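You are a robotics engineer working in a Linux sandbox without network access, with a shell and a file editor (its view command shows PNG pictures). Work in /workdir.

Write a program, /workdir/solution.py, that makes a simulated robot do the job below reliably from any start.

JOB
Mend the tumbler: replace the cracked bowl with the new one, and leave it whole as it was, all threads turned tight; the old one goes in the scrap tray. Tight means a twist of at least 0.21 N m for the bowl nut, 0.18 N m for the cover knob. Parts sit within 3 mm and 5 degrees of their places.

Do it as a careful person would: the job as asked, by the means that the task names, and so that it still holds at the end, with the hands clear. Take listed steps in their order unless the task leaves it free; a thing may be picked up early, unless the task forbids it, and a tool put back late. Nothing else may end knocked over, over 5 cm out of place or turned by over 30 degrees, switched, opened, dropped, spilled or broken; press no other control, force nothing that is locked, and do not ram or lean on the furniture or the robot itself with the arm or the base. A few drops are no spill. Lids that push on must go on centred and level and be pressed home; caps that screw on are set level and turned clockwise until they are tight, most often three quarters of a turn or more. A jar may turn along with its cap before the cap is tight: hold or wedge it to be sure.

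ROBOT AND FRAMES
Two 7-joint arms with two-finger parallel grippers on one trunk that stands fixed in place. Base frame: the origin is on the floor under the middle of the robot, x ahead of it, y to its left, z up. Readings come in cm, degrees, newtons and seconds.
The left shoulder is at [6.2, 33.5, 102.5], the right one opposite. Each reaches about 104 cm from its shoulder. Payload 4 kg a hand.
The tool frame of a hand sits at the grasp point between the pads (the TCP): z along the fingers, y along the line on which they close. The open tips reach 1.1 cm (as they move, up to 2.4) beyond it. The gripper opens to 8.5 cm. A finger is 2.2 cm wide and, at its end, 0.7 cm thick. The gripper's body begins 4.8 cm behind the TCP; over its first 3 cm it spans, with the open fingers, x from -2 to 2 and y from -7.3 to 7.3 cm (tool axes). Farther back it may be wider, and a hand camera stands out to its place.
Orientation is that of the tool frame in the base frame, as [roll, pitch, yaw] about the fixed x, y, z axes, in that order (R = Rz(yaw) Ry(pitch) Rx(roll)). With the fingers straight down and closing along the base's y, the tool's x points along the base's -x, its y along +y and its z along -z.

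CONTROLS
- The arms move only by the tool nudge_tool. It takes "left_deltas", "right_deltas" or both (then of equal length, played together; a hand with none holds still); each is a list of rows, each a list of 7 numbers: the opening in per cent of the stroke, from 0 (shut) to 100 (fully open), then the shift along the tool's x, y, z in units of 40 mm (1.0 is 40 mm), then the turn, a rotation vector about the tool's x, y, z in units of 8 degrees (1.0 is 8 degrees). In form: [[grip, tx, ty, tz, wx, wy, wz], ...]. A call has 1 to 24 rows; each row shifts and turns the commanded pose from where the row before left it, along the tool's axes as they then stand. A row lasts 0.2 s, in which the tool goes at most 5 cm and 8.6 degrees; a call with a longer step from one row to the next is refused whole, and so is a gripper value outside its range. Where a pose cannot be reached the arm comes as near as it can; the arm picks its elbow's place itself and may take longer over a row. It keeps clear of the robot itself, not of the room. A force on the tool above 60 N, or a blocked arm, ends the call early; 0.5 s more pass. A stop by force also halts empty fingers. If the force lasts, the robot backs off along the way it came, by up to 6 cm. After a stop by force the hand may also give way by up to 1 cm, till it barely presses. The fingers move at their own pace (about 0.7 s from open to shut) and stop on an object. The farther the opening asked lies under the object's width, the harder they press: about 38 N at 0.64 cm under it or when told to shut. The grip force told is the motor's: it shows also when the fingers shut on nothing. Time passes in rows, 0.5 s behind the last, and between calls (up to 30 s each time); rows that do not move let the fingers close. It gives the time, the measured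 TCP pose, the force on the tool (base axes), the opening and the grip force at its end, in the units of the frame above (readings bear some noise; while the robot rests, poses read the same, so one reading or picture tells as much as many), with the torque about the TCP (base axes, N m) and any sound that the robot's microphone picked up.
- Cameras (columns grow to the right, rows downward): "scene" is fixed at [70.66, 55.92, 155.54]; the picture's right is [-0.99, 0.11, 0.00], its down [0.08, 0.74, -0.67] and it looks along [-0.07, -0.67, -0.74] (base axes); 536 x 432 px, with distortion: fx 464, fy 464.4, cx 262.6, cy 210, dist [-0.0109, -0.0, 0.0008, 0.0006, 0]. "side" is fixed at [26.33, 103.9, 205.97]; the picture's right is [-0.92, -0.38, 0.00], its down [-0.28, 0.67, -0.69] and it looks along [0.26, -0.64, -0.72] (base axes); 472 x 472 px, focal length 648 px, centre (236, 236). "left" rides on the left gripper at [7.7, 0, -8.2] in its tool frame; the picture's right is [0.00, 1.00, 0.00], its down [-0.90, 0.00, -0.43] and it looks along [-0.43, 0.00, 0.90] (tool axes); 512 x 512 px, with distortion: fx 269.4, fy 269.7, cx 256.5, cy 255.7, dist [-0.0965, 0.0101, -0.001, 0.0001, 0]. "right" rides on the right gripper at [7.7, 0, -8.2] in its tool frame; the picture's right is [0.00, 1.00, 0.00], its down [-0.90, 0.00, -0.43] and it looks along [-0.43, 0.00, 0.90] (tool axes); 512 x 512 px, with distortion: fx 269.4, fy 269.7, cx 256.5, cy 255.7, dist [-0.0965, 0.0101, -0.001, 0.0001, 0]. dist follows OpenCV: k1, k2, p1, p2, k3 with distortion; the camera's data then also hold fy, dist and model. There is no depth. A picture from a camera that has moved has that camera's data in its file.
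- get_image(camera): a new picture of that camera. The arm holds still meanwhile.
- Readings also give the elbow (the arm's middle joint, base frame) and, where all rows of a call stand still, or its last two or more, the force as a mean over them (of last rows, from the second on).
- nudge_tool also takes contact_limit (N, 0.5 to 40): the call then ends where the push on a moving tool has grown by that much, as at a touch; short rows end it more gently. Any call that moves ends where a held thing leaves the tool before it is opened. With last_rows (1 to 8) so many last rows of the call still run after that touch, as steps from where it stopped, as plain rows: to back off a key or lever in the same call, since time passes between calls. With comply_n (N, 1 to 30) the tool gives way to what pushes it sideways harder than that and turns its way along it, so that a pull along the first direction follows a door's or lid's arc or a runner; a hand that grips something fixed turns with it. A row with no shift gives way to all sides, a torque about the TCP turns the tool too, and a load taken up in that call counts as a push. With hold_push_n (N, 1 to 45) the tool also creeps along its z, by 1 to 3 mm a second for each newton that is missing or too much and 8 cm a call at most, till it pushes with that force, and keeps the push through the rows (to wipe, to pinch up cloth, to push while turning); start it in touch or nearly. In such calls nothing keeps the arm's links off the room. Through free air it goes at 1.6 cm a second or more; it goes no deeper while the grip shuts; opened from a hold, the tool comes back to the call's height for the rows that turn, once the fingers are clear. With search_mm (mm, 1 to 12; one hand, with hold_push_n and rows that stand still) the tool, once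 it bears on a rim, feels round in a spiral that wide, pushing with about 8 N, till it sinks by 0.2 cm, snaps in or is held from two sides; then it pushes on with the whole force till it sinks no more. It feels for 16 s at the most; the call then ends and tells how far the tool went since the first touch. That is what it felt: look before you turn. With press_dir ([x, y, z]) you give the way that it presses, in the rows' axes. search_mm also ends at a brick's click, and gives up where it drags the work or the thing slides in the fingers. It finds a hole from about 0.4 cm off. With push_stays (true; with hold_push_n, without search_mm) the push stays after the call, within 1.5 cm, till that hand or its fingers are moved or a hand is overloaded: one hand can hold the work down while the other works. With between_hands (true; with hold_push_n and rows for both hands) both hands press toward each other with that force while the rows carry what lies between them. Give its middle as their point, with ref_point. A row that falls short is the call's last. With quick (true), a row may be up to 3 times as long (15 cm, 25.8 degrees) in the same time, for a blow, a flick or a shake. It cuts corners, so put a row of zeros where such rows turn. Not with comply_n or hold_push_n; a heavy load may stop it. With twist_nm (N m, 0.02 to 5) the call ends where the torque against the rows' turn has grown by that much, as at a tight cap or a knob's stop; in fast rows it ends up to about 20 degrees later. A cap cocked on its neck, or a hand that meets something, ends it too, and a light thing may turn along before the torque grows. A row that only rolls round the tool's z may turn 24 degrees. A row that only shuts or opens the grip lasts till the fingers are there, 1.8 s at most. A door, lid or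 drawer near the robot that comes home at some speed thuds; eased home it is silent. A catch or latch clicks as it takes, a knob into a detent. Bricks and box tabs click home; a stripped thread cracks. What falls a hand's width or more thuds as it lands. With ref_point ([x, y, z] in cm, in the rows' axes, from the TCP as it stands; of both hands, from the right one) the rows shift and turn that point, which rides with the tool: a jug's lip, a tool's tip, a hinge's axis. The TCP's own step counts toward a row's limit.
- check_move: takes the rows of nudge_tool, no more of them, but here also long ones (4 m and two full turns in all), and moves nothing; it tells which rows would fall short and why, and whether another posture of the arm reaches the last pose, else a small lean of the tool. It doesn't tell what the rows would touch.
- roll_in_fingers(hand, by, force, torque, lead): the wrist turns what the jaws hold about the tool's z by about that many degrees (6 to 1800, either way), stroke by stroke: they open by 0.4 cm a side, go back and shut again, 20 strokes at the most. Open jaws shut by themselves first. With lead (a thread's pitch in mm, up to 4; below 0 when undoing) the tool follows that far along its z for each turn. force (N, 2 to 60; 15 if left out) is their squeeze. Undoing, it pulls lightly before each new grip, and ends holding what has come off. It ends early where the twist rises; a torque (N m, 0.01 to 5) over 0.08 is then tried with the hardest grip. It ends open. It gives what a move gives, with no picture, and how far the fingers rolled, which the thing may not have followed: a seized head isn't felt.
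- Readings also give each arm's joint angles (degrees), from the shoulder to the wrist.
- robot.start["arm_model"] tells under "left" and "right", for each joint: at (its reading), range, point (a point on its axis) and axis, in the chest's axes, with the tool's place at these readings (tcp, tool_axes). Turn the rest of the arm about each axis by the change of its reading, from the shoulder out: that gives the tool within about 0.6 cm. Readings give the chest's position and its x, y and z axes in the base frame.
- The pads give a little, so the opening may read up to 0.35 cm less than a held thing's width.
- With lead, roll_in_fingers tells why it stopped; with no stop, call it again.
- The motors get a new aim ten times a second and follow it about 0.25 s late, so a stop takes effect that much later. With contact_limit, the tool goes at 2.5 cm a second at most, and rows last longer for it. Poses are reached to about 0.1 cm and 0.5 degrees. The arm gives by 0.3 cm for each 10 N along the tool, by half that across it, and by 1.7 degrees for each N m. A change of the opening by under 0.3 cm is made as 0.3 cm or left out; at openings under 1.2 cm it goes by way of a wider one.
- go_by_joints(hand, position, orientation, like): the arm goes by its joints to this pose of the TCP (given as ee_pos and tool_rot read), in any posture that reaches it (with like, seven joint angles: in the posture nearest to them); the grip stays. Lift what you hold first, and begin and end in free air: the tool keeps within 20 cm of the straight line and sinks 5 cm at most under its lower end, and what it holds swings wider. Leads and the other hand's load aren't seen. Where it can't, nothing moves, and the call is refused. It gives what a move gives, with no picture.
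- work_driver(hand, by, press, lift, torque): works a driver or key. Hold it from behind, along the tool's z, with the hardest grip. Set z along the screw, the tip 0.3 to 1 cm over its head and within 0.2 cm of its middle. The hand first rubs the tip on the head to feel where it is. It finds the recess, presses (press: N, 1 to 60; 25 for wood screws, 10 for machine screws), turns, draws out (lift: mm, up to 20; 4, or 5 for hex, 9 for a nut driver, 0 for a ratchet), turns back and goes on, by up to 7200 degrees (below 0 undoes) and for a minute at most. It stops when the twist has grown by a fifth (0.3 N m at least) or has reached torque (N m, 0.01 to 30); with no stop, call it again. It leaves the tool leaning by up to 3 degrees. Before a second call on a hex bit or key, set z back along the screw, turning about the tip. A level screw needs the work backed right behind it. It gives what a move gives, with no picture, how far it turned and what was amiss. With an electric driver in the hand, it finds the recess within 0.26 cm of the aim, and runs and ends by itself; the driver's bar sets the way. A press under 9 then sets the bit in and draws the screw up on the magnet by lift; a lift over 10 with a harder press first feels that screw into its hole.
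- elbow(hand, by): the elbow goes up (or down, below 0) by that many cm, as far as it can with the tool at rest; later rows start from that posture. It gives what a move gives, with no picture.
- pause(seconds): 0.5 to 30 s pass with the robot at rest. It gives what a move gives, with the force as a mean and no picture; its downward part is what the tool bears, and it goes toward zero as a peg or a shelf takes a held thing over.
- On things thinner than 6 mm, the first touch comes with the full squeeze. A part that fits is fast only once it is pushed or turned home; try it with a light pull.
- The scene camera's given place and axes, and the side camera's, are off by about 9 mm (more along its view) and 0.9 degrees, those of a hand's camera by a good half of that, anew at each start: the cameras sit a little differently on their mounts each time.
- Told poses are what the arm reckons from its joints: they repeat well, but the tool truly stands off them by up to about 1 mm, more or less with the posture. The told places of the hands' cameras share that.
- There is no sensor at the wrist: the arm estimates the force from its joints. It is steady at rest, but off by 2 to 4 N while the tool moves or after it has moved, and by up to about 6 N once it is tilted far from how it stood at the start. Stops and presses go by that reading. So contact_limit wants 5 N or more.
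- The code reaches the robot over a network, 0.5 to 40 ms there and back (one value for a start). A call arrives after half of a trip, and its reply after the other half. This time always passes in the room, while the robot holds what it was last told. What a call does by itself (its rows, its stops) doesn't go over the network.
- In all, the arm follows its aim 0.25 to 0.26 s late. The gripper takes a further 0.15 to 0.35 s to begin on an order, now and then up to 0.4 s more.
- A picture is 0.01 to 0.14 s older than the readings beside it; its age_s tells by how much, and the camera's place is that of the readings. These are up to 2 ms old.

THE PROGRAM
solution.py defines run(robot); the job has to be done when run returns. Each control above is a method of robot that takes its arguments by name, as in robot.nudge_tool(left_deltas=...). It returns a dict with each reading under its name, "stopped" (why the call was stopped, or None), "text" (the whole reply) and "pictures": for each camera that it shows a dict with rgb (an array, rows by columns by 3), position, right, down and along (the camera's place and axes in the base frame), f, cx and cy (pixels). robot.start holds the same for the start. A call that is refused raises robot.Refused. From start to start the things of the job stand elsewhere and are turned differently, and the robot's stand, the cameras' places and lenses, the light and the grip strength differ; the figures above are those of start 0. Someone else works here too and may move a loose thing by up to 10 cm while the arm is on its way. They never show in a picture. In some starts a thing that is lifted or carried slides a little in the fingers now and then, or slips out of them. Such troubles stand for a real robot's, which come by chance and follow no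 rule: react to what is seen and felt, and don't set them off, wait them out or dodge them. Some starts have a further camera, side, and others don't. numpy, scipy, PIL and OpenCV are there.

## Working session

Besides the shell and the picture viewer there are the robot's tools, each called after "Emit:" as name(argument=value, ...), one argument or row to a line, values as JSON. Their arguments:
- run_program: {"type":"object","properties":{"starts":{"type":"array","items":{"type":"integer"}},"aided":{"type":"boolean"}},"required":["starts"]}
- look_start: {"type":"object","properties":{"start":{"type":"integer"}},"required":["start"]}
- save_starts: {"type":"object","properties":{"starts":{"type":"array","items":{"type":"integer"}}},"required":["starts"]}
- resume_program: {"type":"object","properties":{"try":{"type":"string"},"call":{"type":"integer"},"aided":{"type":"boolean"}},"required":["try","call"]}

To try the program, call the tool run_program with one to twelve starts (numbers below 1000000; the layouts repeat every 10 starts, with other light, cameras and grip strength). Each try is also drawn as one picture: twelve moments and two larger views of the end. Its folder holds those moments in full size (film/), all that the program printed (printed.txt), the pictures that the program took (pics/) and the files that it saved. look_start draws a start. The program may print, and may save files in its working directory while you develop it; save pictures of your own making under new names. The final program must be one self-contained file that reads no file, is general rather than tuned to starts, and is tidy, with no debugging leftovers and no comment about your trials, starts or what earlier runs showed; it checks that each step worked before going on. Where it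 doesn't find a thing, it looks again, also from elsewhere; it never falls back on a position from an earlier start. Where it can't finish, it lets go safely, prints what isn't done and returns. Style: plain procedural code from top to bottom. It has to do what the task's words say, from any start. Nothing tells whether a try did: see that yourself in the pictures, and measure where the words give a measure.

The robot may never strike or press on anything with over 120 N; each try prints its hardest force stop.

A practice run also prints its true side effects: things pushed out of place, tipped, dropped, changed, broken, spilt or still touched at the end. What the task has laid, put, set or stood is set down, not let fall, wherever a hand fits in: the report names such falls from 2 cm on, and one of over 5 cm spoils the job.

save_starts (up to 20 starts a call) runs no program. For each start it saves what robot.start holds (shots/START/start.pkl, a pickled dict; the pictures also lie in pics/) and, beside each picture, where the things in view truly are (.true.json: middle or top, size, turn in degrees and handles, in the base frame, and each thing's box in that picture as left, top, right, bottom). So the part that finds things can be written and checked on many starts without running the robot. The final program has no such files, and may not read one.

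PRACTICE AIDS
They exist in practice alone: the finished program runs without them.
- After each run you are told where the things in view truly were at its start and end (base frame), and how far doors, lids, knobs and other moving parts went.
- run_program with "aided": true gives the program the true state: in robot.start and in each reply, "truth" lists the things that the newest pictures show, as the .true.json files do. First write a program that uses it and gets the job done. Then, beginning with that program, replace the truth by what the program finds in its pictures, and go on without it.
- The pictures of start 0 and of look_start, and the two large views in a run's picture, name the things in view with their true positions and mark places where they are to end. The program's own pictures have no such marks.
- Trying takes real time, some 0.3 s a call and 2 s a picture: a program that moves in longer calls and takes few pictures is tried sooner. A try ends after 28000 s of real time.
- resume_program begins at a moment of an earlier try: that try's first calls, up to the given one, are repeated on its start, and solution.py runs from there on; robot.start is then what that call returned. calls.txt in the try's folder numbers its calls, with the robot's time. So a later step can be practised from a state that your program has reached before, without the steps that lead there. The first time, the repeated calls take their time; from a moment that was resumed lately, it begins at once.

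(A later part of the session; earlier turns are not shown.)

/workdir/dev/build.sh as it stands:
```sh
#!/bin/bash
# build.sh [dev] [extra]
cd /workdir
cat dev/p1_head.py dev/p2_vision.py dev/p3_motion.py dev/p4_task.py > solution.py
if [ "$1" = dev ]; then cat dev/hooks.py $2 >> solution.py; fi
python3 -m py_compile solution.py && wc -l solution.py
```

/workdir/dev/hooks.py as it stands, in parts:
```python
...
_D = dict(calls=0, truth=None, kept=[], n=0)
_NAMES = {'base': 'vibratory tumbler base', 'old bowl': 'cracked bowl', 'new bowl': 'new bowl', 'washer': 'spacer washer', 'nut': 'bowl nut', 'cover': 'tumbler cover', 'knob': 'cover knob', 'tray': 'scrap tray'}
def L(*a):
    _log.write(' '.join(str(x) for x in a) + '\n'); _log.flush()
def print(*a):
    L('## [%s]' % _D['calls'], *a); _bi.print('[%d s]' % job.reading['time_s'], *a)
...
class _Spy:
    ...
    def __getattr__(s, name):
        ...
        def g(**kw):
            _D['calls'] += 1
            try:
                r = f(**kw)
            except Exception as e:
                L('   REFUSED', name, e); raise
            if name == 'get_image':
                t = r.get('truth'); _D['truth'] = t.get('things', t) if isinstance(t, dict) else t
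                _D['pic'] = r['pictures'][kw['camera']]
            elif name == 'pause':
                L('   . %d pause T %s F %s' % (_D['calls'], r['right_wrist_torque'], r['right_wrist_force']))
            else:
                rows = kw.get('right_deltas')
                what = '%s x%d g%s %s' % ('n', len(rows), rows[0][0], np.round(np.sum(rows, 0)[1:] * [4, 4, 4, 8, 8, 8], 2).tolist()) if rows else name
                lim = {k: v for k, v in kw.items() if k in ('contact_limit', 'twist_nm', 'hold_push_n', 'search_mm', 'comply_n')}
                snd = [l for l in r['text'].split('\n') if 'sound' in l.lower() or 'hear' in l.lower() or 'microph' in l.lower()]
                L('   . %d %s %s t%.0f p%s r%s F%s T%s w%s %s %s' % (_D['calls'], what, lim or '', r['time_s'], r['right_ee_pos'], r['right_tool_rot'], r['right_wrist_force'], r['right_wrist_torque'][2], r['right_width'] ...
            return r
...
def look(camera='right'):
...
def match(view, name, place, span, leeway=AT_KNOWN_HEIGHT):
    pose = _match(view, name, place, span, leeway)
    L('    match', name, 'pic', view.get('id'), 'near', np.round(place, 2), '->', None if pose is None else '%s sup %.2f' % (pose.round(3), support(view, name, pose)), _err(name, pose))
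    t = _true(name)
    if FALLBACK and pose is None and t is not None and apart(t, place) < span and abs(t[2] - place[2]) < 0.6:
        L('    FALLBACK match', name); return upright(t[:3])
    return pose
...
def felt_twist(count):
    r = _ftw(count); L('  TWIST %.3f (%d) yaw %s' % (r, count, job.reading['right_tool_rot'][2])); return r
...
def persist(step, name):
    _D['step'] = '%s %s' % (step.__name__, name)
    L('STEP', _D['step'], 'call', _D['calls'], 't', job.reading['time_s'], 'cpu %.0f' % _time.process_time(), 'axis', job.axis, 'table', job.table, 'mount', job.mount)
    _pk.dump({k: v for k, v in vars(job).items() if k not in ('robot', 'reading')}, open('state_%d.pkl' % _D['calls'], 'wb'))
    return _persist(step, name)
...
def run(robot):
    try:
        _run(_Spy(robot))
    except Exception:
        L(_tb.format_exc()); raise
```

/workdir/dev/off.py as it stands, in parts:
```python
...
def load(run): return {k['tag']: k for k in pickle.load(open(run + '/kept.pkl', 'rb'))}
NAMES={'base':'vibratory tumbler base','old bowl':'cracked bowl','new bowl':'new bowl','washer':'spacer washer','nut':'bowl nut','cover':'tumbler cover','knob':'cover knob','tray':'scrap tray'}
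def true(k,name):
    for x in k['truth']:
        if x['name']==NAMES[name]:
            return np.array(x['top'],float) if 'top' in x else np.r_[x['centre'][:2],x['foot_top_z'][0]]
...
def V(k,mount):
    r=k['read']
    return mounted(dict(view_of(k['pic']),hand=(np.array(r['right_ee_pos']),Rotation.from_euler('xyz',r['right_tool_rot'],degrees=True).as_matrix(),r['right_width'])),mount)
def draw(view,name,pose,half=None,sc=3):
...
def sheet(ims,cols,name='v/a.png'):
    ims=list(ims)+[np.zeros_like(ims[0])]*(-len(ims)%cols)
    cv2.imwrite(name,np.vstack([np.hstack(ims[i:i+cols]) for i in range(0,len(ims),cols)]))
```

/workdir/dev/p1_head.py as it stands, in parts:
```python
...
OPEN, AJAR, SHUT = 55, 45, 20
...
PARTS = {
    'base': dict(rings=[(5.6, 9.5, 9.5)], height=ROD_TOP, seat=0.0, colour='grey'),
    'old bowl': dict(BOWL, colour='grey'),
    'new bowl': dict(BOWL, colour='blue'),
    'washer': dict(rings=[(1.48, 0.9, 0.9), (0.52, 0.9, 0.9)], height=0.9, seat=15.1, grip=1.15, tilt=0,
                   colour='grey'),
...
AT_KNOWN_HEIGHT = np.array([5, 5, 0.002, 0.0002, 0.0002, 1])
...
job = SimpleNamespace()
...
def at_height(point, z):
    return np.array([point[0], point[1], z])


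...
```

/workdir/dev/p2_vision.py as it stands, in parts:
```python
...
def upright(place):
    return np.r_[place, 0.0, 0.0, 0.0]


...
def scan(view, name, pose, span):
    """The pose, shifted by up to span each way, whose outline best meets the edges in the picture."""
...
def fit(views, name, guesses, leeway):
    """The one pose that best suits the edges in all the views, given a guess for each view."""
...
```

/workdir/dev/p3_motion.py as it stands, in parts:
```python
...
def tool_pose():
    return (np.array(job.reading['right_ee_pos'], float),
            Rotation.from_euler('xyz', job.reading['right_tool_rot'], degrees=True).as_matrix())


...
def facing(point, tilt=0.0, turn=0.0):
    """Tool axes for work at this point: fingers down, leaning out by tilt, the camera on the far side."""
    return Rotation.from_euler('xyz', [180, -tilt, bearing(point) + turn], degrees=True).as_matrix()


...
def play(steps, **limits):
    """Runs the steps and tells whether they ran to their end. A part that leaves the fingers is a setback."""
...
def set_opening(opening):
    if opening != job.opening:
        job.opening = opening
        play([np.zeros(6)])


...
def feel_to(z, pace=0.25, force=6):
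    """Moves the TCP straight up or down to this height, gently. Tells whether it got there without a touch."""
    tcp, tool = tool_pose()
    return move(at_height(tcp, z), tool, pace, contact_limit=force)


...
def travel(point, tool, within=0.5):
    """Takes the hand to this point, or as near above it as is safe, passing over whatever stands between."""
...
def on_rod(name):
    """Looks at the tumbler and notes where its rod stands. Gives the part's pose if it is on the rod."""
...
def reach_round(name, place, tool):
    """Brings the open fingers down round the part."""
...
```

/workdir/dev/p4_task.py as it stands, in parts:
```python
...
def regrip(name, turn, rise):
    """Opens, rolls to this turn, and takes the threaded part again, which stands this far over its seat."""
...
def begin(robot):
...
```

```bash
cd /workdir; cat > dev/t8.py <<'EOF'
import re,numpy as np
from scipy.spatial.transform import Rotation as R
pat=re.compile(r"   \. (\d+) n x(\d+) g(\d+) \[(.*?)\] (\{.*?\})? t(\d+) p\[(.*?)\] r\[(.*?)\] F\[(.*?)\] T(\S+) w(\S+) (STOP)?")
E=[]
for s in (20,21,22,23):
    prev=None;pe=None
    for l in open(f'runs/009_start{s}/log.txt'):
        m=pat.match(l)
        if not m: continue
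        f=lambda x:np.array([float(v) for v in x.split(',')])
        d,p,r=f(m[4]),f(m[7]),f(m[8]); w=float(m[11]); g=int(m[3])
        e=None
        if prev is not None and not m[12] and np.abs(d[3:]).max()<1 and np.abs(d[:3]).max()<0.5 and g==prev[2] and np.abs(d).max()>0 and (g==55 or p[2]>97):
            Rm=R.from_euler('xyz',prev[1],degrees=True).as_matrix()
            cmd=Rm@d[:3]
            e=p-prev[0]-cmd
            if pe is not None: E.append(np.r_[e,pe,cmd])
        prev=(p,r,g);pe=e
E=np.array(E);print(len(E),E.std(0).round(3))
for i in range(3): print(np.linalg.lstsq(E[:,[3+i,6+i]],E[:,i],rcond=None)[0], np.corrcoef(E[:,i],E[:,3+i])[0,1])
EOF
python3 dev/t8.py; python3 - <<'EOF'
import pickle
f=open('/workdir/runs/009_start21/kept.pkl','rb')
ks=[]
while True:
    try: ks.append(pickle.load(f))
    except EOFError: break
for k in ks:
    if k['id'] in (44,54):
        for t in k['truth']: print(k['id'],t)
EOF
```

```text
214 [0.043 0.041 0.05  0.043 0.047 0.05  0.043 0.047 0.05 ]
[0.4404003  0.81142722] -0.38464255284678633
[-1.35501244 -0.92513347] -0.49477725451332644
[-0.17716174  0.29156062] -0.4890819599288559
44 {'name': 'vibratory tumbler base', 'centre': [70.2, -12.2, 84.3], 'size': [14.0, 14.0, 20.6], 'yaw': -34.0, 'tilt': 0, 'foot_top_z': [74.0, 94.6]}
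44 {'name': 'new bowl', 'centre': [70.1, -12.2, 87.0], 'size': [15.3, 15.3, 7.0], 'yaw': 98.0, 'tilt': 0, 'foot_top_z': [83.5, 90.5]}
44 {'name': 'spacer washer', 'centre': [70.2, -12.2, 89.5], 'size': [3.0, 3.0, 0.9], 'yaw': -36.0, 'tilt': 0, 'foot_top_z': [89.1, 90.0]}
44 {'name': 'tumbler cover', 'centre': [69.0, -36.3, 76.7], 'size': [15.6, 15.6, 3.6], 'yaw': -54.0, 'tilt': 0, 'foot_top_z': [74.9, 78.5]}
44 {'name': 'bowl nut', 'centre': [70.2, -12.2, 90.7], 'size': [3.0, 3.0, 1.4], 'yaw': 11.0, 'tilt': 0, 'foot_top_z': [90.0, 91.4]}
44 {'name': 'cover knob', 'centre': [55.9, -25.0, 74.9], 'size': [3.0, 3.0, 1.8], 'yaw': 50.0, 'tilt': 0, 'foot_top_z': [74.0, 75.7]}
44 {'name': 'cracked bowl', 'centre': [70.8, 15.4, 77.9], 'size': [15.3, 15.3, 7.0], 'yaw': -15.0, 'tilt': 0, 'foot_top_z': [74.4, 81.4]}
44 {'name': 'scrap tray', 'top': [70.6, 15.6, 74.4], 'size': [20.0, 20.0], 'yaw': -86.0}
44 {'name': 'tumbler leaflet', 'centre': [101.4, -20.9, 87.3], 'size': [42.0, 19.3, 26.5], 'yaw': -97.0, 'tilt': 0, 'foot_top_z': [74.0, 100.5]}
44 {'name': 'scrap tray', 'centre': [70.6, 15.6, 75.3], 'size': [21.0, 21.0, 2.6], 'yaw': -86.0, 'tilt': 0, 'foot_top_z': [74.0, 76.6]}
44 {'name': 'tumbler parts board', 'centre': [68.2, -42.9, 74.4], 'size': [28.0, 32.0, 0.9], 'yaw': -88.0, 'tilt': 0, 'foot_top_z': [74.0, 74.9]}
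54 {'name': 'vibratory tumbler base', 'centre': [70.2, -12.2, 84.3], 'size': [14.0, 14.0, 20.6], 'yaw': -34.0, 'tilt': 0, 'foot_top_z': [74.0, 94.6]}
54 {'name': 'new bowl', 'centre': [70.1, -12.2, 87.0], 'size': [15.3, 15.3, 7.0], 'yaw': 98.0, 'tilt': 0, 'foot_top_z': [83.5, 90.5]}
54 {'name': 'spacer washer', 'centre': [70.2, -12.2, 89.5], 'size': [3.0, 3.0, 0.9], 'yaw': -36.0, 'tilt': 0, 'foot_top_z': [89.1, 90.0]}
54 {'name': 'tumbler cover', 'centre': [70.1, -12.1, 91.7], 'size': [15.6, 15.6, 3.6], 'yaw': -34.0, 'tilt': 0, 'foot_top_z': [89.9, 93.5]}
54 {'name': 'bowl nut', 'centre': [70.2, -12.2, 90.7], 'size': [3.0, 3.0, 1.4], 'yaw': 11.0, 'tilt': 0, 'foot_top_z': [90.0, 91.4]}
54 {'name': 'cover knob', 'centre': [70.2, -12.2, 96.3], 'size': [3.0, 3.0, 1.8], 'yaw': 59.0, 'tilt': 1, 'foot_top_z': [95.4, 97.2]}
54 {'name': 'cracked bowl', 'centre': [70.8, 15.4, 77.9], 'size': [15.3, 15.3, 7.0], 'yaw': -15.0, 'tilt': 0, 'foot_top_z': [74.4, 81.4]}
54 {'name': 'scrap tray', 'top': [70.6, 15.6, 74.4], 'size': [20.0, 20.0], 'yaw': -86.0}
54 {'name': 'tumbler leaflet', 'centre': [101.4, -20.9, 87.3], 'size': [42.0, 19.3, 26.5], 'yaw': -97.0, 'tilt': 0, 'foot_top_z': [74.0, 100.5]}
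54 {'name': 'scrap tray', 'centre': [70.6, 15.6, 75.3], 'size': [21.0, 21.0, 2.6], 'yaw': -86.0, 'tilt': 0, 'foot_top_z': [74.0, 76.6]}
54 {'name': 'tumbler parts board', 'centre': [68.2, -42.9, 74.4], 'size': [28.0, 32.0, 0.9], 'yaw': -88.0, 'tilt': 0, 'foot_top_z': [74.0, 74.9]}
```

```bash
cd /workdir; python3 - <<'EOF'
s=open('dev/hooks.py').read()
s=s.replace("""            _D['calls'] += 1
""","""            _D['calls'] += 1
            if job.reading['time_s'] > _D.get('cap', 1400): raise SystemExit('dev cap')
""")
s=s.replace("""    except Exception:
        L(_tb.format_exc()); raise""","""    except SystemExit:
        L('## dev cap')
    except Exception:
        L(_tb.format_exc()); raise""")
open('dev/hooks.py','w').write(s)
EOF
cat > dev/x_strip.py <<'EOF'

def comes_free():
    z = tool_pose()[0][2]
    for k in (1, 2):
        feel_to(tool_pose()[0][2] + 0.35, pace=0.1, force=7)
        L('  PULL', k, 'rise %.2f' % (tool_pose()[0][2] - z), job.reading['right_wrist_force'])
        if tool_pose()[0][2] - z < 0.35 * k - 0.19:
            return False
    return True

def _yaws(name):
    look('scene')
    out = {x['name']: x['yaw'] for x in _D['truth'] if x['name'] in (_NAMES[name], _NAMES['base'], _NAMES['cover'], _NAMES['old bowl'])}
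    return out

def _run(robot):
    begin(robot)
    persist(find_tumbler, 'cover')
    name = 'knob' if job.axis[0] < 69.2 else 'nut'
    if name == 'nut':
        persist(take_off, 'knob'); persist(take_off, 'cover')
    pose = on_rod(name)
    reach_round(name, at_height(job.axis, job.table + PARTS[name]['seat']), facing(job.axis))
    regrip(name, 60, 0)
    L('X start', name, _yaws(name))
    play([np.array([0, 0, 0, 0, 0, -8.0])] * 8)
    L('X loosened', _yaws(name), tool_pose()[0], job.reading['right_tool_rot'])
    for step in range(44):
        play([np.array([0, 0, 0, 0, 0, 3.0])] * 2)
        first = job.reading['right_wrist_torque'][2]
        txt = job.reading['text']
        r = [robot.pause(seconds=1.5)['right_wrist_torque'][2] for _ in range(2)]
        job.reading = robot.pause(seconds=0.5)
        L('X', step, 'yaw', job.reading['right_tool_rot'][2], 'first', first, 'pauses', r, job.reading['right_wrist_torque'][2], _yaws(name) if step % 2 == 0 else '')
        if step == 12:
            L(txt); L(job.reading['text'])
        if step in (6, 12, 16, 20):
            set_opening(AJAR); a = felt_twist(2); set_opening(SHUT); L('X   open', a, 'shut again', felt_twist(4))
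        if 'crack' in txt.lower() or max(r) > 2.2:
            L('X END', txt); break
    set_opening(OPEN)
    L('X end', _yaws(name))
    travel(job.axis, facing(job.axis))
EOF
dev/build.sh dev dev/x_strip.py
```

```text
1120 solution.py
```

Emit:
run_program(
  starts=[20,21,22,23],
  aided=true,
)

```text
start 20: the program ran to its end; ended at 356 s after 265 calls; force stops 0; side effects: none; picture: runs/010_start20/film.png
truly, at the start (base frame, cm): vibratory tumbler base middle [68.4, -13.6, 84.3], turned -85.0 degrees; new bowl middle [63.5, -35.1, 78.4], turned -175.0 degrees; tumbler cover middle [68.4, -13.6, 91.7], turned -85.0 degrees; cover knob middle [68.4, -13.6, 94.4], turned -85.0 degrees; cracked bowl middle [68.4, -13.6, 87.0], turned -85.0 degrees; scrap tray top [63.1, 14.2, 74.4], turned -96.0 degrees; scrap tray middle [63.1, 14.2, 75.3], turned -96.0 degrees
truly, at the end (base frame, cm): vibratory tumbler base middle [68.4, -13.6, 84.3], turned -86.0 degrees; new bowl middle [63.5, -35.1, 78.4], turned -175.0 degrees; tumbler cover middle [68.4, -13.6, 91.7], turned -86.0 degrees; cover knob middle [68.4, -13.6, 94.4], turned -86.0 degrees; cracked bowl middle [68.4, -13.6, 87.0], turned -86.0 degrees; scrap tray top [63.1, 14.2, 74.4], turned -96.0 degrees; tumbler leaflet middle [101.8, -15.1, 87.3], turned -109.0 degrees; scrap tray middle [63.1, 14.2, 75.3], turned -96.0 degrees; tumbler parts board middle [66.6, -44.8, 74.4], turned -87.0 degrees

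start 21: the program ran to its end; ended at 547 s after 349 calls; force stops 0; side effects: none; picture: runs/010_start21/film.png
truly, at the start (base frame, cm): vibratory tumbler base middle [70.2, -12.2, 84.3], turned -34.0 degrees; new bowl middle [58.8, -52.4, 78.4], turned 60.0 degrees; tumbler cover middle [70.2, -12.2, 91.7], turned -34.0 degrees; cover knob middle [70.2, -12.2, 94.4], turned -34.0 degrees; cracked bowl middle [70.2, -12.2, 87.0], turned -34.0 degrees; scrap tray top [70.6, 15.6, 74.4], turned -86.0 degrees; tumbler parts board middle [68.2, -42.9, 74.4], turned -88.0 degrees
truly, at the end (base frame, cm): vibratory tumbler base middle [70.2, -12.2, 84.3], turned -34.0 degrees; new bowl middle [58.8, -52.4, 78.4], turned 60.0 degrees; spacer washer middle [70.2, -12.2, 89.5], turned -34.0 degrees; tumbler cover middle [69.0, -36.1, 76.7], turned -54.0 degrees; bowl nut middle [70.2, -12.2, 90.7], turned -70.0 degrees; cover knob middle [56.1, -25.1, 74.9], turned 48.0 degrees; cracked bowl middle [70.2, -12.2, 87.0], turned -34.0 degrees; scrap tray top [70.6, 15.6, 74.4], turned -86.0 degrees; tumbler leaflet middle [101.4, -20.9, 87.3], turned -97.0 degrees; scrap tray middle [70.6, 15.6, 75.3], turned -86.0 degrees; tumbler parts board middle [68.2, -42.9, 74.4], turned -88.0 degrees

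start 22: the program ran to its end; ended at 361 s after 265 calls; force stops 0; side effects: none; picture: runs/010_start22/film.png
truly, at the start (base frame, cm): vibratory tumbler base middle [66.4, -14.6, 84.3], turned -105.0 degrees; new bowl middle [73.7, -40.1, 78.4], turned 81.0 degrees; tumbler cover middle [66.4, -14.6, 91.7], turned -105.0 degrees; cover knob middle [66.4, -14.6, 94.4], turned -105.0 degrees; cracked bowl middle [66.4, -14.6, 87.0], turned -105.0 degrees; scrap tray top [71.1, 11.3, 74.4], turned -77.0 degrees
truly, at the end (base frame, cm): vibratory tumbler base middle [66.4, -14.6, 84.3], turned -105.0 degrees; new bowl middle [73.7, -40.1, 78.4], turned 81.0 degrees; tumbler cover middle [66.4, -14.5, 91.7], turned -105.0 degrees; cover knob middle [66.4, -14.6, 94.4], turned -105.0 degrees; cracked bowl middle [66.4, -14.6, 87.0], turned -105.0 degrees; scrap tray top [71.1, 11.3, 74.4], turned -77.0 degrees; scrap tray middle [71.1, 11.3, 75.3], turned -77.0 degrees; tumbler parts board middle [72.9, -42.8, 74.4], turned -81.0 degrees; tumbler leaflet middle [106.3, -9.3, 87.3], turned -84.0 degrees

start 23: the program ran to its end; ended at 548 s after 348 calls; force stops 0; side effects: none; picture: runs/010_start23/film.png
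truly, at the start (base frame, cm): vibratory tumbler base middle [69.8, -11.2, 84.3], turned -93.0 degrees; new bowl middle [59.2, -40.1, 78.4], turned 66.0 degrees; tumbler cover middle [69.8, -11.2, 91.7], turned -93.0 degrees; cover knob middle [69.8, -11.2, 94.4], turned -93.0 degrees; cracked bowl middle [69.8, -11.2, 87.0], turned -93.0 degrees; scrap tray top [64.3, 13.9, 74.4], turned -86.0 degrees; scrap tray middle [64.3, 13.9, 75.3], turned -86.0 degrees
truly, at the end (base frame, cm): vibratory tumbler base middle [69.8, -11.2, 84.3], turned -93.0 degrees; new bowl middle [59.2, -40.1, 78.4], turned 66.0 degrees; spacer washer middle [69.8, -11.2, 89.5], turned -94.0 degrees; tumbler cover middle [76.2, -30.9, 76.7], turned -110.0 degrees; bowl nut middle [69.8, -11.2, 90.7], turned -129.0 degrees; cover knob middle [60.0, -59.1, 74.9], turned -53.0 degrees; cracked bowl middle [69.8, -11.2, 87.0], turned -93.0 degrees; scrap tray top [64.3, 13.9, 74.4], turned -86.0 degrees; tumbler leaflet middle [100.2, -12.7, 87.3], turned -82.0 degrees; scrap tray middle [64.3, 13.9, 75.3], turned -86.0 degrees; tumbler parts board middle [67.9, -38.3, 74.4], turned -85.0 degrees
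```

```bash
cd /workdir; for s in 20 21; do echo == $s; grep -E "^X|PULL" runs/010_start$s/log.txt | sed "s/'vibratory tumbler base'/base/; s/'tumbler cover'/cov/; s/'cover knob'/knob/; s/'cracked bowl'/bowl/; s/'bowl nut'/nut/" | cut -c1-130; done
```

```text
== 20
X start knob {base: -85.0, cov: -85.0, knob: -85.0, bowl: -85.0}
X loosened {base: -85.0, cov: -85.0, knob: -24.0, bowl: -85.0} [ 68.49 -13.66  96.09] [179.7, -0.1, 141.7]
X 0 yaw 135.6 first -0.02 pauses [-0.03, -0.04] -0.04 {base: -85.0, cov: -85.0, knob: -30.0, bowl: -85.0}
X 1 yaw 129.7 first -0.12 pauses [-0.14, -0.15] -0.14 
X 2 yaw 123.9 first -0.04 pauses [-0.04, -0.05] -0.03 {base: -85.0, cov: -85.0, knob: -42.0, bowl: -85.0}
X 3 yaw 117.7 first 0.03 pauses [0.03, 0.02] 0.03 
X 4 yaw 111.8 first -0.02 pauses [-0.02, -0.02] -0.02 {base: -85.0, cov: -85.0, knob: -54.0, bowl: -85.0}
X 5 yaw 105.7 first 0.06 pauses [0.04, 0.03] 0.01 
X 6 yaw 100.0 first 0.07 pauses [0.06, 0.05] 0.06 {base: -85.0, cov: -85.0, knob: -66.0, bowl: -85.0}
X   open -0.04 shut again -0.055
X 7 yaw 93.9 first 0.15 pauses [0.08, 0.09] 0.07 
X 8 yaw 88.2 first 0.17 pauses [0.05, 0.05] 0.06 {base: -85.0, cov: -85.0, knob: -77.0, bowl: -85.0}
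X 9 yaw 81.9 first 0.21 pauses [0.14, 0.11] 0.09 
X 10 yaw 76.0 first 0.41 pauses [0.34, 0.22] 0.13 {base: -85.0, cov: -85.0, knob: -85.0, bowl: -85.0}
X 11 yaw 69.7 first 0.26 pauses [0.16, 0.01] -0.02 
X 12 yaw 64.0 first 0.12 pauses [-0.03, -0.1] -0.13 {base: -85.0, cov: -85.0, knob: -85.0, bowl: -85.0}
X   open 0.035 shut again -0.045
X 13 yaw 58.3 first 0.46 pauses [0.44, 0.34] 0.29 
X 14 yaw 51.9 first 0.39 pauses [0.36, 0.2] 0.17 {base: -85.0, cov: -85.0, knob: -85.0, bowl: -85.0}
X 15 yaw 46.1 first 0.19 pauses [0.07, 0.04] 0.01 
X 16 yaw 40.1 first 0.22 pauses [0.18, 0.14] 0.14 {base: -85.0, cov: -85.0, knob: -85.0, bowl: -85.0}
X   open -0.02 shut again -0.0175
X 17 yaw 34.3 first 0.5 pauses [0.41, 0.39] 0.36 
X 18 yaw 28.1 first 0.38 pauses [0.27, 0.25] 0.26 {base: -85.0, cov: -85.0, knob: -85.0, bowl: -85.0}
X 19 yaw 21.9 first 0.32 pauses [0.24, 0.11] 0.12 
X 20 yaw 16.3 first 0.4 pauses [0.29, 0.28] 0.2 {base: -85.0, cov: -85.0, knob: -85.0, bowl: -85.0}
X   open 0.045 shut again 0.0875
X 21 yaw 10.1 first 0.51 pauses [0.4, 0.27] 0.3 
X 22 yaw 4.2 first 0.35 pauses [0.19, 0.22] 0.2 {base: -85.0, cov: -85.0, knob: -85.0, bowl: -85.0}
X 23 yaw -2.0 first 0.16 pauses [0.07, -0.01] 0.07 
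X 24 yaw -7.7 first 0.35 pauses [0.32, 0.19] 0.18 {base: -85.0, cov: -85.0, knob: -85.0, bowl: -85.0}
X 25 yaw -13.8 first 0.39 pauses [0.25, 0.14] 0.16 
X 26 yaw -20.0 first 0.51 pauses [0.37, 0.24] 0.26 {base: -85.0, cov: -85.0, knob: -85.0, bowl: -85.0}
X 27 yaw -26.3 first 0.25 pauses [0.13, 0.09] 0.05 
X 28 yaw -31.7 first 0.45 pauses [0.34, 0.25] 0.25 {base: -85.0, cov: -85.0, knob: -85.0, bowl: -85.0}
X 29 yaw -38.1 first 0.35 pauses [0.22, 0.04] 0.03 
X 30 yaw -43.9 first 0.39 pauses [0.31, 0.22] 0.22 {base: -85.0, cov: -85.0, knob: -85.0, bowl: -85.0}
X 31 yaw -50.0 first 0.22 pauses [0.13, 0.08] 0.05 
X 32 yaw -55.8 first 0.4 pauses [0.3, 0.21] 0.19 {base: -85.0, cov: -85.0, knob: -85.0, bowl: -85.0}
X 33 yaw -62.1 first 0.45 pauses [0.38, 0.23] 0.19 
X 34 yaw -68.2 first 0.33 pauses [0.19, 0.1] 0.07 {base: -85.0, cov: -85.0, knob: -85.0, bowl: -85.0}
X 35 yaw -74.0 first 0.28 pauses [0.13, 0.08] 0.05 
X 36 yaw -79.4 first 0.5 pauses [0.42, 0.29] 0.3 {base: -86.0, cov: -86.0, knob: -86.0, bowl: -86.0}
X 37 yaw -86.0 first 0.27 pauses [0.12, 0.06] -0.03 
X 38 yaw -92.2 first 0.28 pauses [0.22, 0.12] -0.03 {base: -86.0, cov: -86.0, knob: -86.0, bowl: -86.0}
X 39 yaw -98.2 first 0.49 pauses [0.36, 0.31] 0.27 
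X 40 yaw -103.7 first 0.39 pauses [0.24, 0.14] 0.11 {base: -86.0, cov: -86.0, knob: -86.0, bowl: -86.0}
X 41 yaw -110.2 first 0.36 pauses [0.23, 0.11] 0.08 
X 42 yaw -116.0 first 0.1 pauses [0.0, -0.07] -0.1 {base: -86.0, cov: -86.0, knob: -86.0, bowl: -86.0}
X 43 yaw -121.5 first 0.45 pauses [0.36, 0.33] 0.29 
X end {base: -86.0, cov: -86.0, knob: -86.0, bowl: -86.0}
== 21
  PULL 1 rise 0.00 [2.0, -1.1, -2.3]
  PULL 1 rise 0.31 [0.4, -1.7, 0.0]
  PULL 2 rise 0.67 [1.6, -2.5, 0.0]
X start nut {base: -34.0, cov: -54.0, nut: -34.0, bowl: -34.0}
X loosened {base: -34.0, cov: -54.0, nut: 30.0, bowl: -34.0} [ 70.1  -12.07  92.65] [179.7, 0.1, 142.4]
X 0 yaw 136.6 first 0.05 pauses [0.05, 0.04] 0.05 {base: -34.0, cov: -54.0, nut: 25.0, bowl: -34.0}
X 1 yaw 130.6 first 0.04 pauses [0.05, 0.03] 0.03 
X 2 yaw 124.5 first 0.14 pauses [0.12, 0.12] 0.13 {base: -34.0, cov: -54.0, nut: 13.0, bowl: -34.0}
X 3 yaw 118.3 first 0.2 pauses [0.2, 0.21] 0.22 
X 4 yaw 112.6 first -0.1 pauses [-0.1, -0.12] -0.12 {base: -34.0, cov: -54.0, nut: 1.0, bowl: -34.0}
X 5 yaw 106.6 first -0.12 pauses [-0.12, -0.12] -0.12 
X 6 yaw 100.4 first 0.13 pauses [0.11, 0.12] 0.11 {base: -34.0, cov: -54.0, nut: -11.0, bowl: -34.0}
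X   open 0.05 shut again 0.0625
X 7 yaw 94.4 first 0.13 pauses [0.11, 0.1] 0.11 
X 8 yaw 88.4 first 0.0 pauses [-0.03, -0.05] -0.04 {base: -34.0, cov: -54.0, nut: -23.0, bowl: -34.0}
X 9 yaw 82.4 first 0.06 pauses [0.01, -0.01] 0.01 
X 10 yaw 76.4 first 0.22 pauses [0.13, 0.13] 0.13 {base: -34.0, cov: -54.0, nut: -35.0, bowl: -34.0}
X 11 yaw 70.6 first 0.2 pauses [0.04, -0.02] 0.0 
X 12 yaw 64.3 first 0.17 pauses [-0.02, -0.09] -0.05 {base: -34.0, cov: -54.0, nut: -43.0, bowl: -34.0}
X   open 0.005 shut again -0.055
X 13 yaw 58.5 first 0.25 pauses [0.04, 0.01] 0.06 
X 14 yaw 52.6 first 0.35 pauses [0.08, 0.11] 0.13 {base: -34.0, cov: -54.0, nut: -49.0, bowl: -34.0}
X 15 yaw 46.6 first 0.39 pauses [0.26, 0.12] 0.12 
X 16 yaw 40.7 first 0.43 pauses [0.28, 0.18] 0.01 {base: -34.0, cov: -54.0, nut: -58.0, bowl: -34.0}
X   open 0.04 shut again 0.115
X 17 yaw 34.5 first 0.57 pauses [0.29, 0.24] 0.2 
X 18 yaw 28.4 first 0.36 pauses [0.28, 0.03] 0.16 {base: -34.0, cov: -54.0, nut: -62.0, bowl: -34.0}
X 19 yaw 22.4 first 0.21 pauses [0.05, -0.03] -0.1 
X 20 yaw 16.2 first 0.27 pauses [0.16, 0.05] 0.09 {base: -34.0, cov: -54.0, nut: -63.0, bowl: -34.0}
X   open 0.025 shut again 0.034999999999999996
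X 21 yaw 10.6 first 0.53 pauses [0.18, 0.17] 0.18 
X 22 yaw 4.6 first 0.38 pauses [0.24, 0.05] 0.04 {base: -34.0, cov: -54.0, nut: -64.0, bowl: -34.0}
X 23 yaw -1.8 first 0.21 pauses [0.02, -0.12] -0.07 
X 24 yaw -7.5 first 0.28 pauses [0.09, 0.09] 0.05 {base: -34.0, cov: -54.0, nut: -64.0, bowl: -34.0}
X 25 yaw -13.5 first 0.33 pauses [0.05, 0.04] -0.03 
X 26 yaw -19.7 first 0.33 pauses [0.15, 0.09] 0.06 {base: -34.0, cov: -54.0, nut: -65.0, bowl: -34.0}
X 27 yaw -25.5 first 0.23 pauses [0.12, 0.09] 0.03 
X 28 yaw -31.8 first 0.22 pauses [0.13, 0.01] 0.0 {base: -34.0, cov: -54.0, nut: -66.0, bowl: -34.0}
X 29 yaw -37.5 first 0.53 pauses [0.25, 0.25] 0.15 
X 30 yaw -43.6 first 0.24 pauses [0.14, 0.08] 0.16 {base: -34.0, cov: -54.0, nut: -67.0, bowl: -34.0}
X 31 yaw -49.9 first 0.21 pauses [0.03, 0.0] -0.05 
X 32 yaw -55.7 first 0.36 pauses [0.17, 0.13] 0.11 {base: -34.0, cov: -54.0, nut: -67.0, bowl: -34.0}
X 33 yaw -61.5 first 0.5 pauses [0.27, 0.22] 0.24 
X 34 yaw -67.7 first 0.28 pauses [0.01, -0.02] 0.01 {base: -34.0, cov: -54.0, nut: -68.0, bowl: -34.0}
X 35 yaw -73.8 first 0.19 pauses [-0.05, -0.09] -0.06 
X 36 yaw -79.7 first 0.1 pauses [0.04, 0.11] 0.0 {base: -34.0, cov: -54.0, nut: -68.0, bowl: -34.0}
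X 37 yaw -85.4 first 0.36 pauses [0.14, 0.03] 0.08 
X 38 yaw -91.6 first 0.22 pauses [0.02, -0.07] 0.03 {base: -34.0, cov: -54.0, nut: -69.0, bowl: -34.0}
X 39 yaw -97.9 first 0.13 pauses [-0.06, -0.22] -0.13 
X 40 yaw -103.6 first 0.33 pauses [0.1, 0.0] 0.02 {base: -34.0, cov: -54.0, nut: -69.0, bowl: -34.0}
X 41 yaw -109.5 first 0.49 pauses [0.27, 0.24] 0.18 
X 42 yaw -115.5 first 0.31 pauses [0.11, 0.21] 0.18 {base: -34.0, cov: -54.0, nut: -70.0, bowl: -34.0}
X 43 yaw -121.9 first 0.19 pauses [0.04, -0.15] -0.1 
X end {base: -34.0, cov: -54.0, nut: -70.0, bowl: -34.0}
```

```bash
cd /workdir; for s in 22 23; do echo == $s; grep -E "^X|PULL" runs/010_start$s/log.txt | sed "s/'vibratory tumbler base'/base/; s/'tumbler cover'/cov/; s/'cover knob'/knob/; s/'cracked bowl'/bowl/; s/'bowl nut'/nut/" | cut -c1-130 | awk 'NR<34'; done; grep -A40 "^X 12 " runs/010_start20/log.txt | grep -v "^   \." | cut -c1-220 | head -30
```

```text
== 22
X start knob {base: -105.0, cov: -105.0, knob: -105.0, bowl: -105.0}
X loosened {base: -105.0, cov: -105.0, knob: -51.0, bowl: -105.0} [ 66.46 -14.58  96.11] [179.9, -0.2, 141.1]
X 0 yaw 135.3 first -0.04 pauses [-0.05, -0.03] -0.03 {base: -105.0, cov: -105.0, knob: -57.0, bowl: -105.0}
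X 1 yaw 129.2 first 0.07 pauses [0.04, 0.05] 0.05 
X 2 yaw 123.5 first -0.01 pauses [0.0, -0.02] -0.01 {base: -105.0, cov: -105.0, knob: -69.0, bowl: -105.0}
X 3 yaw 117.4 first 0.09 pauses [0.09, 0.08] 0.07 
X 4 yaw 111.4 first 0.08 pauses [0.04, 0.06] 0.06 {base: -105.0, cov: -105.0, knob: -81.0, bowl: -105.0}
X 5 yaw 105.6 first 0.13 pauses [0.11, 0.1] 0.13 
X 6 yaw 99.6 first 0.11 pauses [0.12, 0.13] 0.1 {base: -105.0, cov: -105.0, knob: -93.0, bowl: -105.0}
X   open -0.08 shut again -0.04
X 7 yaw 93.5 first 0.3 pauses [0.23, 0.24] 0.2 
X 8 yaw 87.9 first 0.19 pauses [0.19, 0.19] 0.19 {base: -105.0, cov: -105.0, knob: -104.0, bowl: -105.0}
X 9 yaw 81.7 first 0.51 pauses [0.37, 0.29] 0.24 
X 10 yaw 75.6 first 0.39 pauses [0.34, 0.2] 0.16 {base: -105.0, cov: -105.0, knob: -105.0, bowl: -105.0}
X 11 yaw 69.2 first 0.23 pauses [0.06, 0.04] -0.03 
X 12 yaw 63.7 first 0.26 pauses [0.2, 0.27] 0.22 {base: -105.0, cov: -105.0, knob: -105.0, bowl: -105.0}
X   open 0.09 shut again 0.0
X 13 yaw 57.7 first 0.54 pauses [0.44, 0.35] 0.25 
X 14 yaw 51.5 first 0.34 pauses [0.19, 0.1] 0.09 {base: -105.0, cov: -105.0, knob: -105.0, bowl: -105.0}
X 15 yaw 45.4 first 0.36 pauses [0.32, 0.18] 0.14 
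X 16 yaw 39.9 first 0.48 pauses [0.43, 0.34] 0.32 {base: -105.0, cov: -105.0, knob: -105.0, bowl: -105.0}
X   open 0.05 shut again 0.06
X 17 yaw 33.6 first 0.48 pauses [0.42, 0.37] 0.28 
X 18 yaw 27.3 first 0.3 pauses [0.23, 0.09] 0.05 {base: -105.0, cov: -105.0, knob: -105.0, bowl: -105.0}
X 19 yaw 21.6 first 0.32 pauses [0.26, 0.2] 0.17 
X 20 yaw 15.9 first 0.43 pauses [0.37, 0.28] 0.23 {base: -105.0, cov: -105.0, knob: -105.0, bowl: -105.0}
X   open 0.03 shut again 0.095
X 21 yaw 9.6 first 0.47 pauses [0.34, 0.24] 0.23 
X 22 yaw 3.2 first 0.41 pauses [0.29, 0.16] 0.12 {base: -105.0, cov: -105.0, knob: -105.0, bowl: -105.0}
X 23 yaw -2.4 first 0.38 pauses [0.33, 0.25] 0.22 
X 24 yaw -8.2 first 0.57 pauses [0.44, 0.37] 0.31 {base: -105.0, cov: -105.0, knob: -105.0, bowl: -105.0}
X 25 yaw -14.3 first 0.41 pauses [0.27, 0.15] 0.15 
X 26 yaw -20.4 first 0.27 pauses [0.19, 0.1] 0.05 {base: -105.0, cov: -105.0, knob: -105.0, bowl: -105.0}
== 23
  PULL 1 rise 0.01 [1.1, -0.1, -3.9]
  PULL 1 rise 0.31 [0.2, -0.8, -0.4]
  PULL 2 rise 0.65 [0.8, -1.1, -0.9]
X start nut {base: -93.0, cov: -110.0, nut: -93.0, bowl: -93.0}
X loosened {base: -93.0, cov: -110.0, nut: -29.0, bowl: -93.0} [ 69.82 -11.17  92.68] [-179.8, 0.0, 143.6]
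X 0 yaw 137.6 first -0.19 pauses [-0.19, -0.21] -0.2 {base: -93.0, cov: -110.0, nut: -35.0, bowl: -93.0}
X 1 yaw 131.5 first -0.15 pauses [-0.16, -0.17] -0.15 
X 2 yaw 125.4 first -0.19 pauses [-0.2, -0.2] -0.2 {base: -93.0, cov: -110.0, nut: -47.0, bowl: -93.0}
X 3 yaw 119.7 first -0.29 pauses [-0.29, -0.29] -0.27 
X 4 yaw 113.4 first -0.06 pauses [-0.07, -0.09] -0.09 {base: -93.0, cov: -110.0, nut: -59.0, bowl: -93.0}
X 5 yaw 107.6 first -0.12 pauses [-0.18, -0.2] -0.18 
X 6 yaw 101.7 first -0.17 pauses [-0.19, -0.19] -0.21 {base: -93.0, cov: -110.0, nut: -70.0, bowl: -93.0}
X   open -0.15 shut again -0.175
X 7 yaw 95.7 first -0.03 pauses [-0.04, -0.07] -0.07 
X 8 yaw 89.6 first 0.04 pauses [0.0, -0.02] -0.04 {base: -93.0, cov: -110.0, nut: -82.0, bowl: -93.0}
X 9 yaw 83.5 first 0.07 pauses [-0.01, -0.03] -0.01 
X 10 yaw 77.6 first 0.02 pauses [-0.03, -0.09] -0.03 {base: -93.0, cov: -110.0, nut: -93.0, bowl: -93.0}
X 11 yaw 71.7 first -0.03 pauses [-0.16, -0.09] -0.17 
X 12 yaw 65.7 first 0.2 pauses [0.03, -0.05] 0.02 {base: -93.0, cov: -110.0, nut: -102.0, bowl: -93.0}
X   open -0.025 shut again -0.017499999999999998
X 13 yaw 59.6 first 0.16 pauses [-0.05, -0.12] -0.2 
X 14 yaw 53.6 first 0.15 pauses [-0.1, -0.13] -0.04 {base: -93.0, cov: -110.0, nut: -112.0, bowl: -93.0}
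X 15 yaw 47.8 first 0.24 pauses [-0.06, -0.01] 0.0 
X 16 yaw 41.7 first 0.22 pauses [0.03, -0.02] -0.14 {base: -93.0, cov: -110.0, nut: -121.0, bowl: -93.0}
X   open -0.155 shut again -0.135
X 17 yaw 35.8 first 0.13 pauses [-0.09, -0.09] -0.13 
X 18 yaw 29.7 first 0.07 pauses [-0.04, -0.02] -0.07 {base: -93.0, cov: -110.0, nut: -122.0, bowl: -93.0}
X 19 yaw 23.7 first 0.31 pauses [0.01, 0.08] -0.01 
X 20 yaw 17.6 first 0.34 pauses [0.05, -0.04] 0.04 {base: -93.0, cov: -110.0, nut: -123.0, bowl: -93.0}
X   open -0.095 shut again -0.0075
X 21 yaw 11.4 first 0.17 pauses [-0.03, -0.1] -0.14 
X 22 yaw 5.2 first -0.03 pauses [-0.16, -0.21] -0.35 {base: -93.0, cov: -110.0, nut: -123.0, bowl: -93.0}
X 23 yaw -0.3 first 0.01 pauses [-0.18, -0.25] -0.14 
X 12 yaw 64.0 first 0.12 pauses [-0.03, -0.1] -0.13 {'vibratory tumbler base': -85.0, 'tumbler cover': -85.0, 'cover knob': -85.0, 'cracked bowl': -85.0}
time_s: 129.8
left_ee_pos: [38.04, 35.92, 113.97]
left_tool_rot: [179.9, 32.1, 145.3]
left_wrist_force: [1.7, 0.3, 0.5]
left_wrist_torque: [-0.03, 0.14, -0.14]
left_width: 8.53
left_grasp_force: 0.1
left_joint angles: [-76.2, 61.2, -144.7, 107.7, 51.5, 93.4, 156.2]
left_elbow: [13.1, 69.01, 123.1]
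right_ee_pos: [68.45, -13.67, 96.1]
right_tool_rot: [179.9, -0.2, 64.3]
right_wrist_force: [2.1, 0.3, -0.4]
right_wrist_torque: [-0.02, 0.18, 0.12]
right_width: 2.94
right_grasp_force: 35.2
right_joint angles: [6.8, 57.7, -39.5, 36.4, 32.5, 92.2, 35.3]
right_elbow: [41.21, -29.52, 125.31]
right joints allow a turn about the tool's z of: [220.0, -150.0]
chest position: [-0.01, -0.0, 102.47]
chest axes: [[1.0, 0.0, 0.0], [0.0, 1.0, 0.0], [0.0, 0.0, 1.0]]
time_s: 134.8
left_ee_pos: [38.05, 35.92, 113.97]
left_tool_rot: [179.9, 32.1, 145.3]
left_wrist_force: [1.8, 0.3, 0.4]
left_mean force: [1.71, 0.35, 0.38]
left_wrist_torque: [-0.03, 0.13, -0.15]
left_width: 8.53
left_grasp_force: 0.1
left_joint angles: [-76.2, 61.2, -144.7, 107.7, 51.5, 93.4, 156.2]
```

```bash
cd /workdir; cat >> dev/off.py <<'EOF'
def loads(run):
    f=open('runs/'+run+'/kept.pkl','rb'); ks=[]
    while True:
        try: ks.append(pickle.load(f))
        except EOFError: return {k['id']:k for k in ks}
EOF
cat > dev/t9.py <<'EOF'
exec(open('dev/off.py').read())
import re,glob
for s in (20,21,22,23):
    ks=loads(f'009_start{s}')
    print(s,'grip',sorted(set(round(k['read']['right_grasp_force']) for k in ks.values() if k['held'])),'base yaw',[y for y in dict.fromkeys(x['yaw'] for k in ks.values() for x in k['truth'] if x['name']==NAMES['base'])])
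    pat=re.compile(r"   \. (\d+) n x(\d+) g(\d+) \[(.*?)\] (\{.*?\})? t(\d+) p\[(.*?)\] r\[(.*?)\] F\[(.*?)\] T(\S+) w(\S+) (STOP)?")
    g={}
    for l in open(f'runs/009_start{s}/log.txt'):
        m=pat.match(l)
        if m and not m[12] and int(m[6])<900:
            d=[float(v) for v in m[4].split(',')]
            if abs(d[5])>100: g.setdefault((int(m[3]),np.sign(d[5])),[]).append(float(m[10]))
    for k,v in g.items(): print('   ',k,len(v),np.mean(v).round(3),np.std(v).round(3))
for r in sorted(glob.glob('runs/008*')):
    ks=load(r); print(r,[round(k['read']['right_grasp_force']) for k in ks.values() if k['read']['right_grasp_force']>5][:3],end='; ')
ims=[]
for s,ids in ((21,(52,53,54,66,69,70)),(23,None)):
    ks=loads(f'009_start{s}')
    ids=ids or [i for i,k in ks.items() if k['held']=='knob' and 'held_pose' in k['tag']][:6]
    for i in ids:
        k=ks[i]; v=V(k,k['mount']); t=true(k,'knob')
        p=fit([v],'knob',[scan(v,'knob',upright(t-[0.1,-0.08,0.05]),0.5)],AT_KNOWN_HEIGHT)
        ims.append(draw(v,'knob',p))
sheet(ims,4)
EOF
python3 dev/t9.py
```

```text
20 grip [35, 36] base yaw [-85.0, -86.0]
    (55, np.float64(-1.0)) 2 0.11 0.04
    (45, np.float64(1.0)) 24 -0.033 0.097
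    (20, np.float64(-1.0)) 22 -0.059 0.093
    (20, np.float64(1.0)) 5 -0.062 0.079
    (45, np.float64(-1.0)) 5 -0.11 0.042
21 grip [40, 41] base yaw [-34.0]
    (55, np.float64(-1.0)) 2 0.015 0.015
    (45, np.float64(1.0)) 18 0.045 0.075
    (20, np.float64(-1.0)) 16 0.007 0.06
    (20, np.float64(1.0)) 9 0.033 0.068
    (45, np.float64(-1.0)) 10 0.095 0.054
22 grip [35] base yaw [-105.0, -106.0]
    (55, np.float64(-1.0)) 2 0.0 0.02
    (45, np.float64(1.0)) 17 0.035 0.053
    (20, np.float64(-1.0)) 16 -0.0 0.036
    (20, np.float64(1.0)) 8 0.003 0.067
    (45, np.float64(-1.0)) 10 -0.012 0.072
23 grip [43, 44] base yaw [-93.0, -94.0]
    (55, np.float64(-1.0)) 2 -0.15 0.09
    (45, np.float64(1.0)) 17 -0.148 0.042
    (20, np.float64(-1.0)) 16 -0.153 0.054
    (20, np.float64(1.0)) 5 -0.078 0.089
    (45, np.float64(-1.0)) 7 -0.127 0.066
runs/008_start0 []; runs/008_start1 []; runs/008_start17 []; runs/008_start19 []; runs/008_start2 []; runs/008_start3 []; runs/008_start4 []; runs/008_start5 []; runs/008_start6 []; runs/008_start7 []; runs/008_start8 []; runs/008_start9 []; 
```

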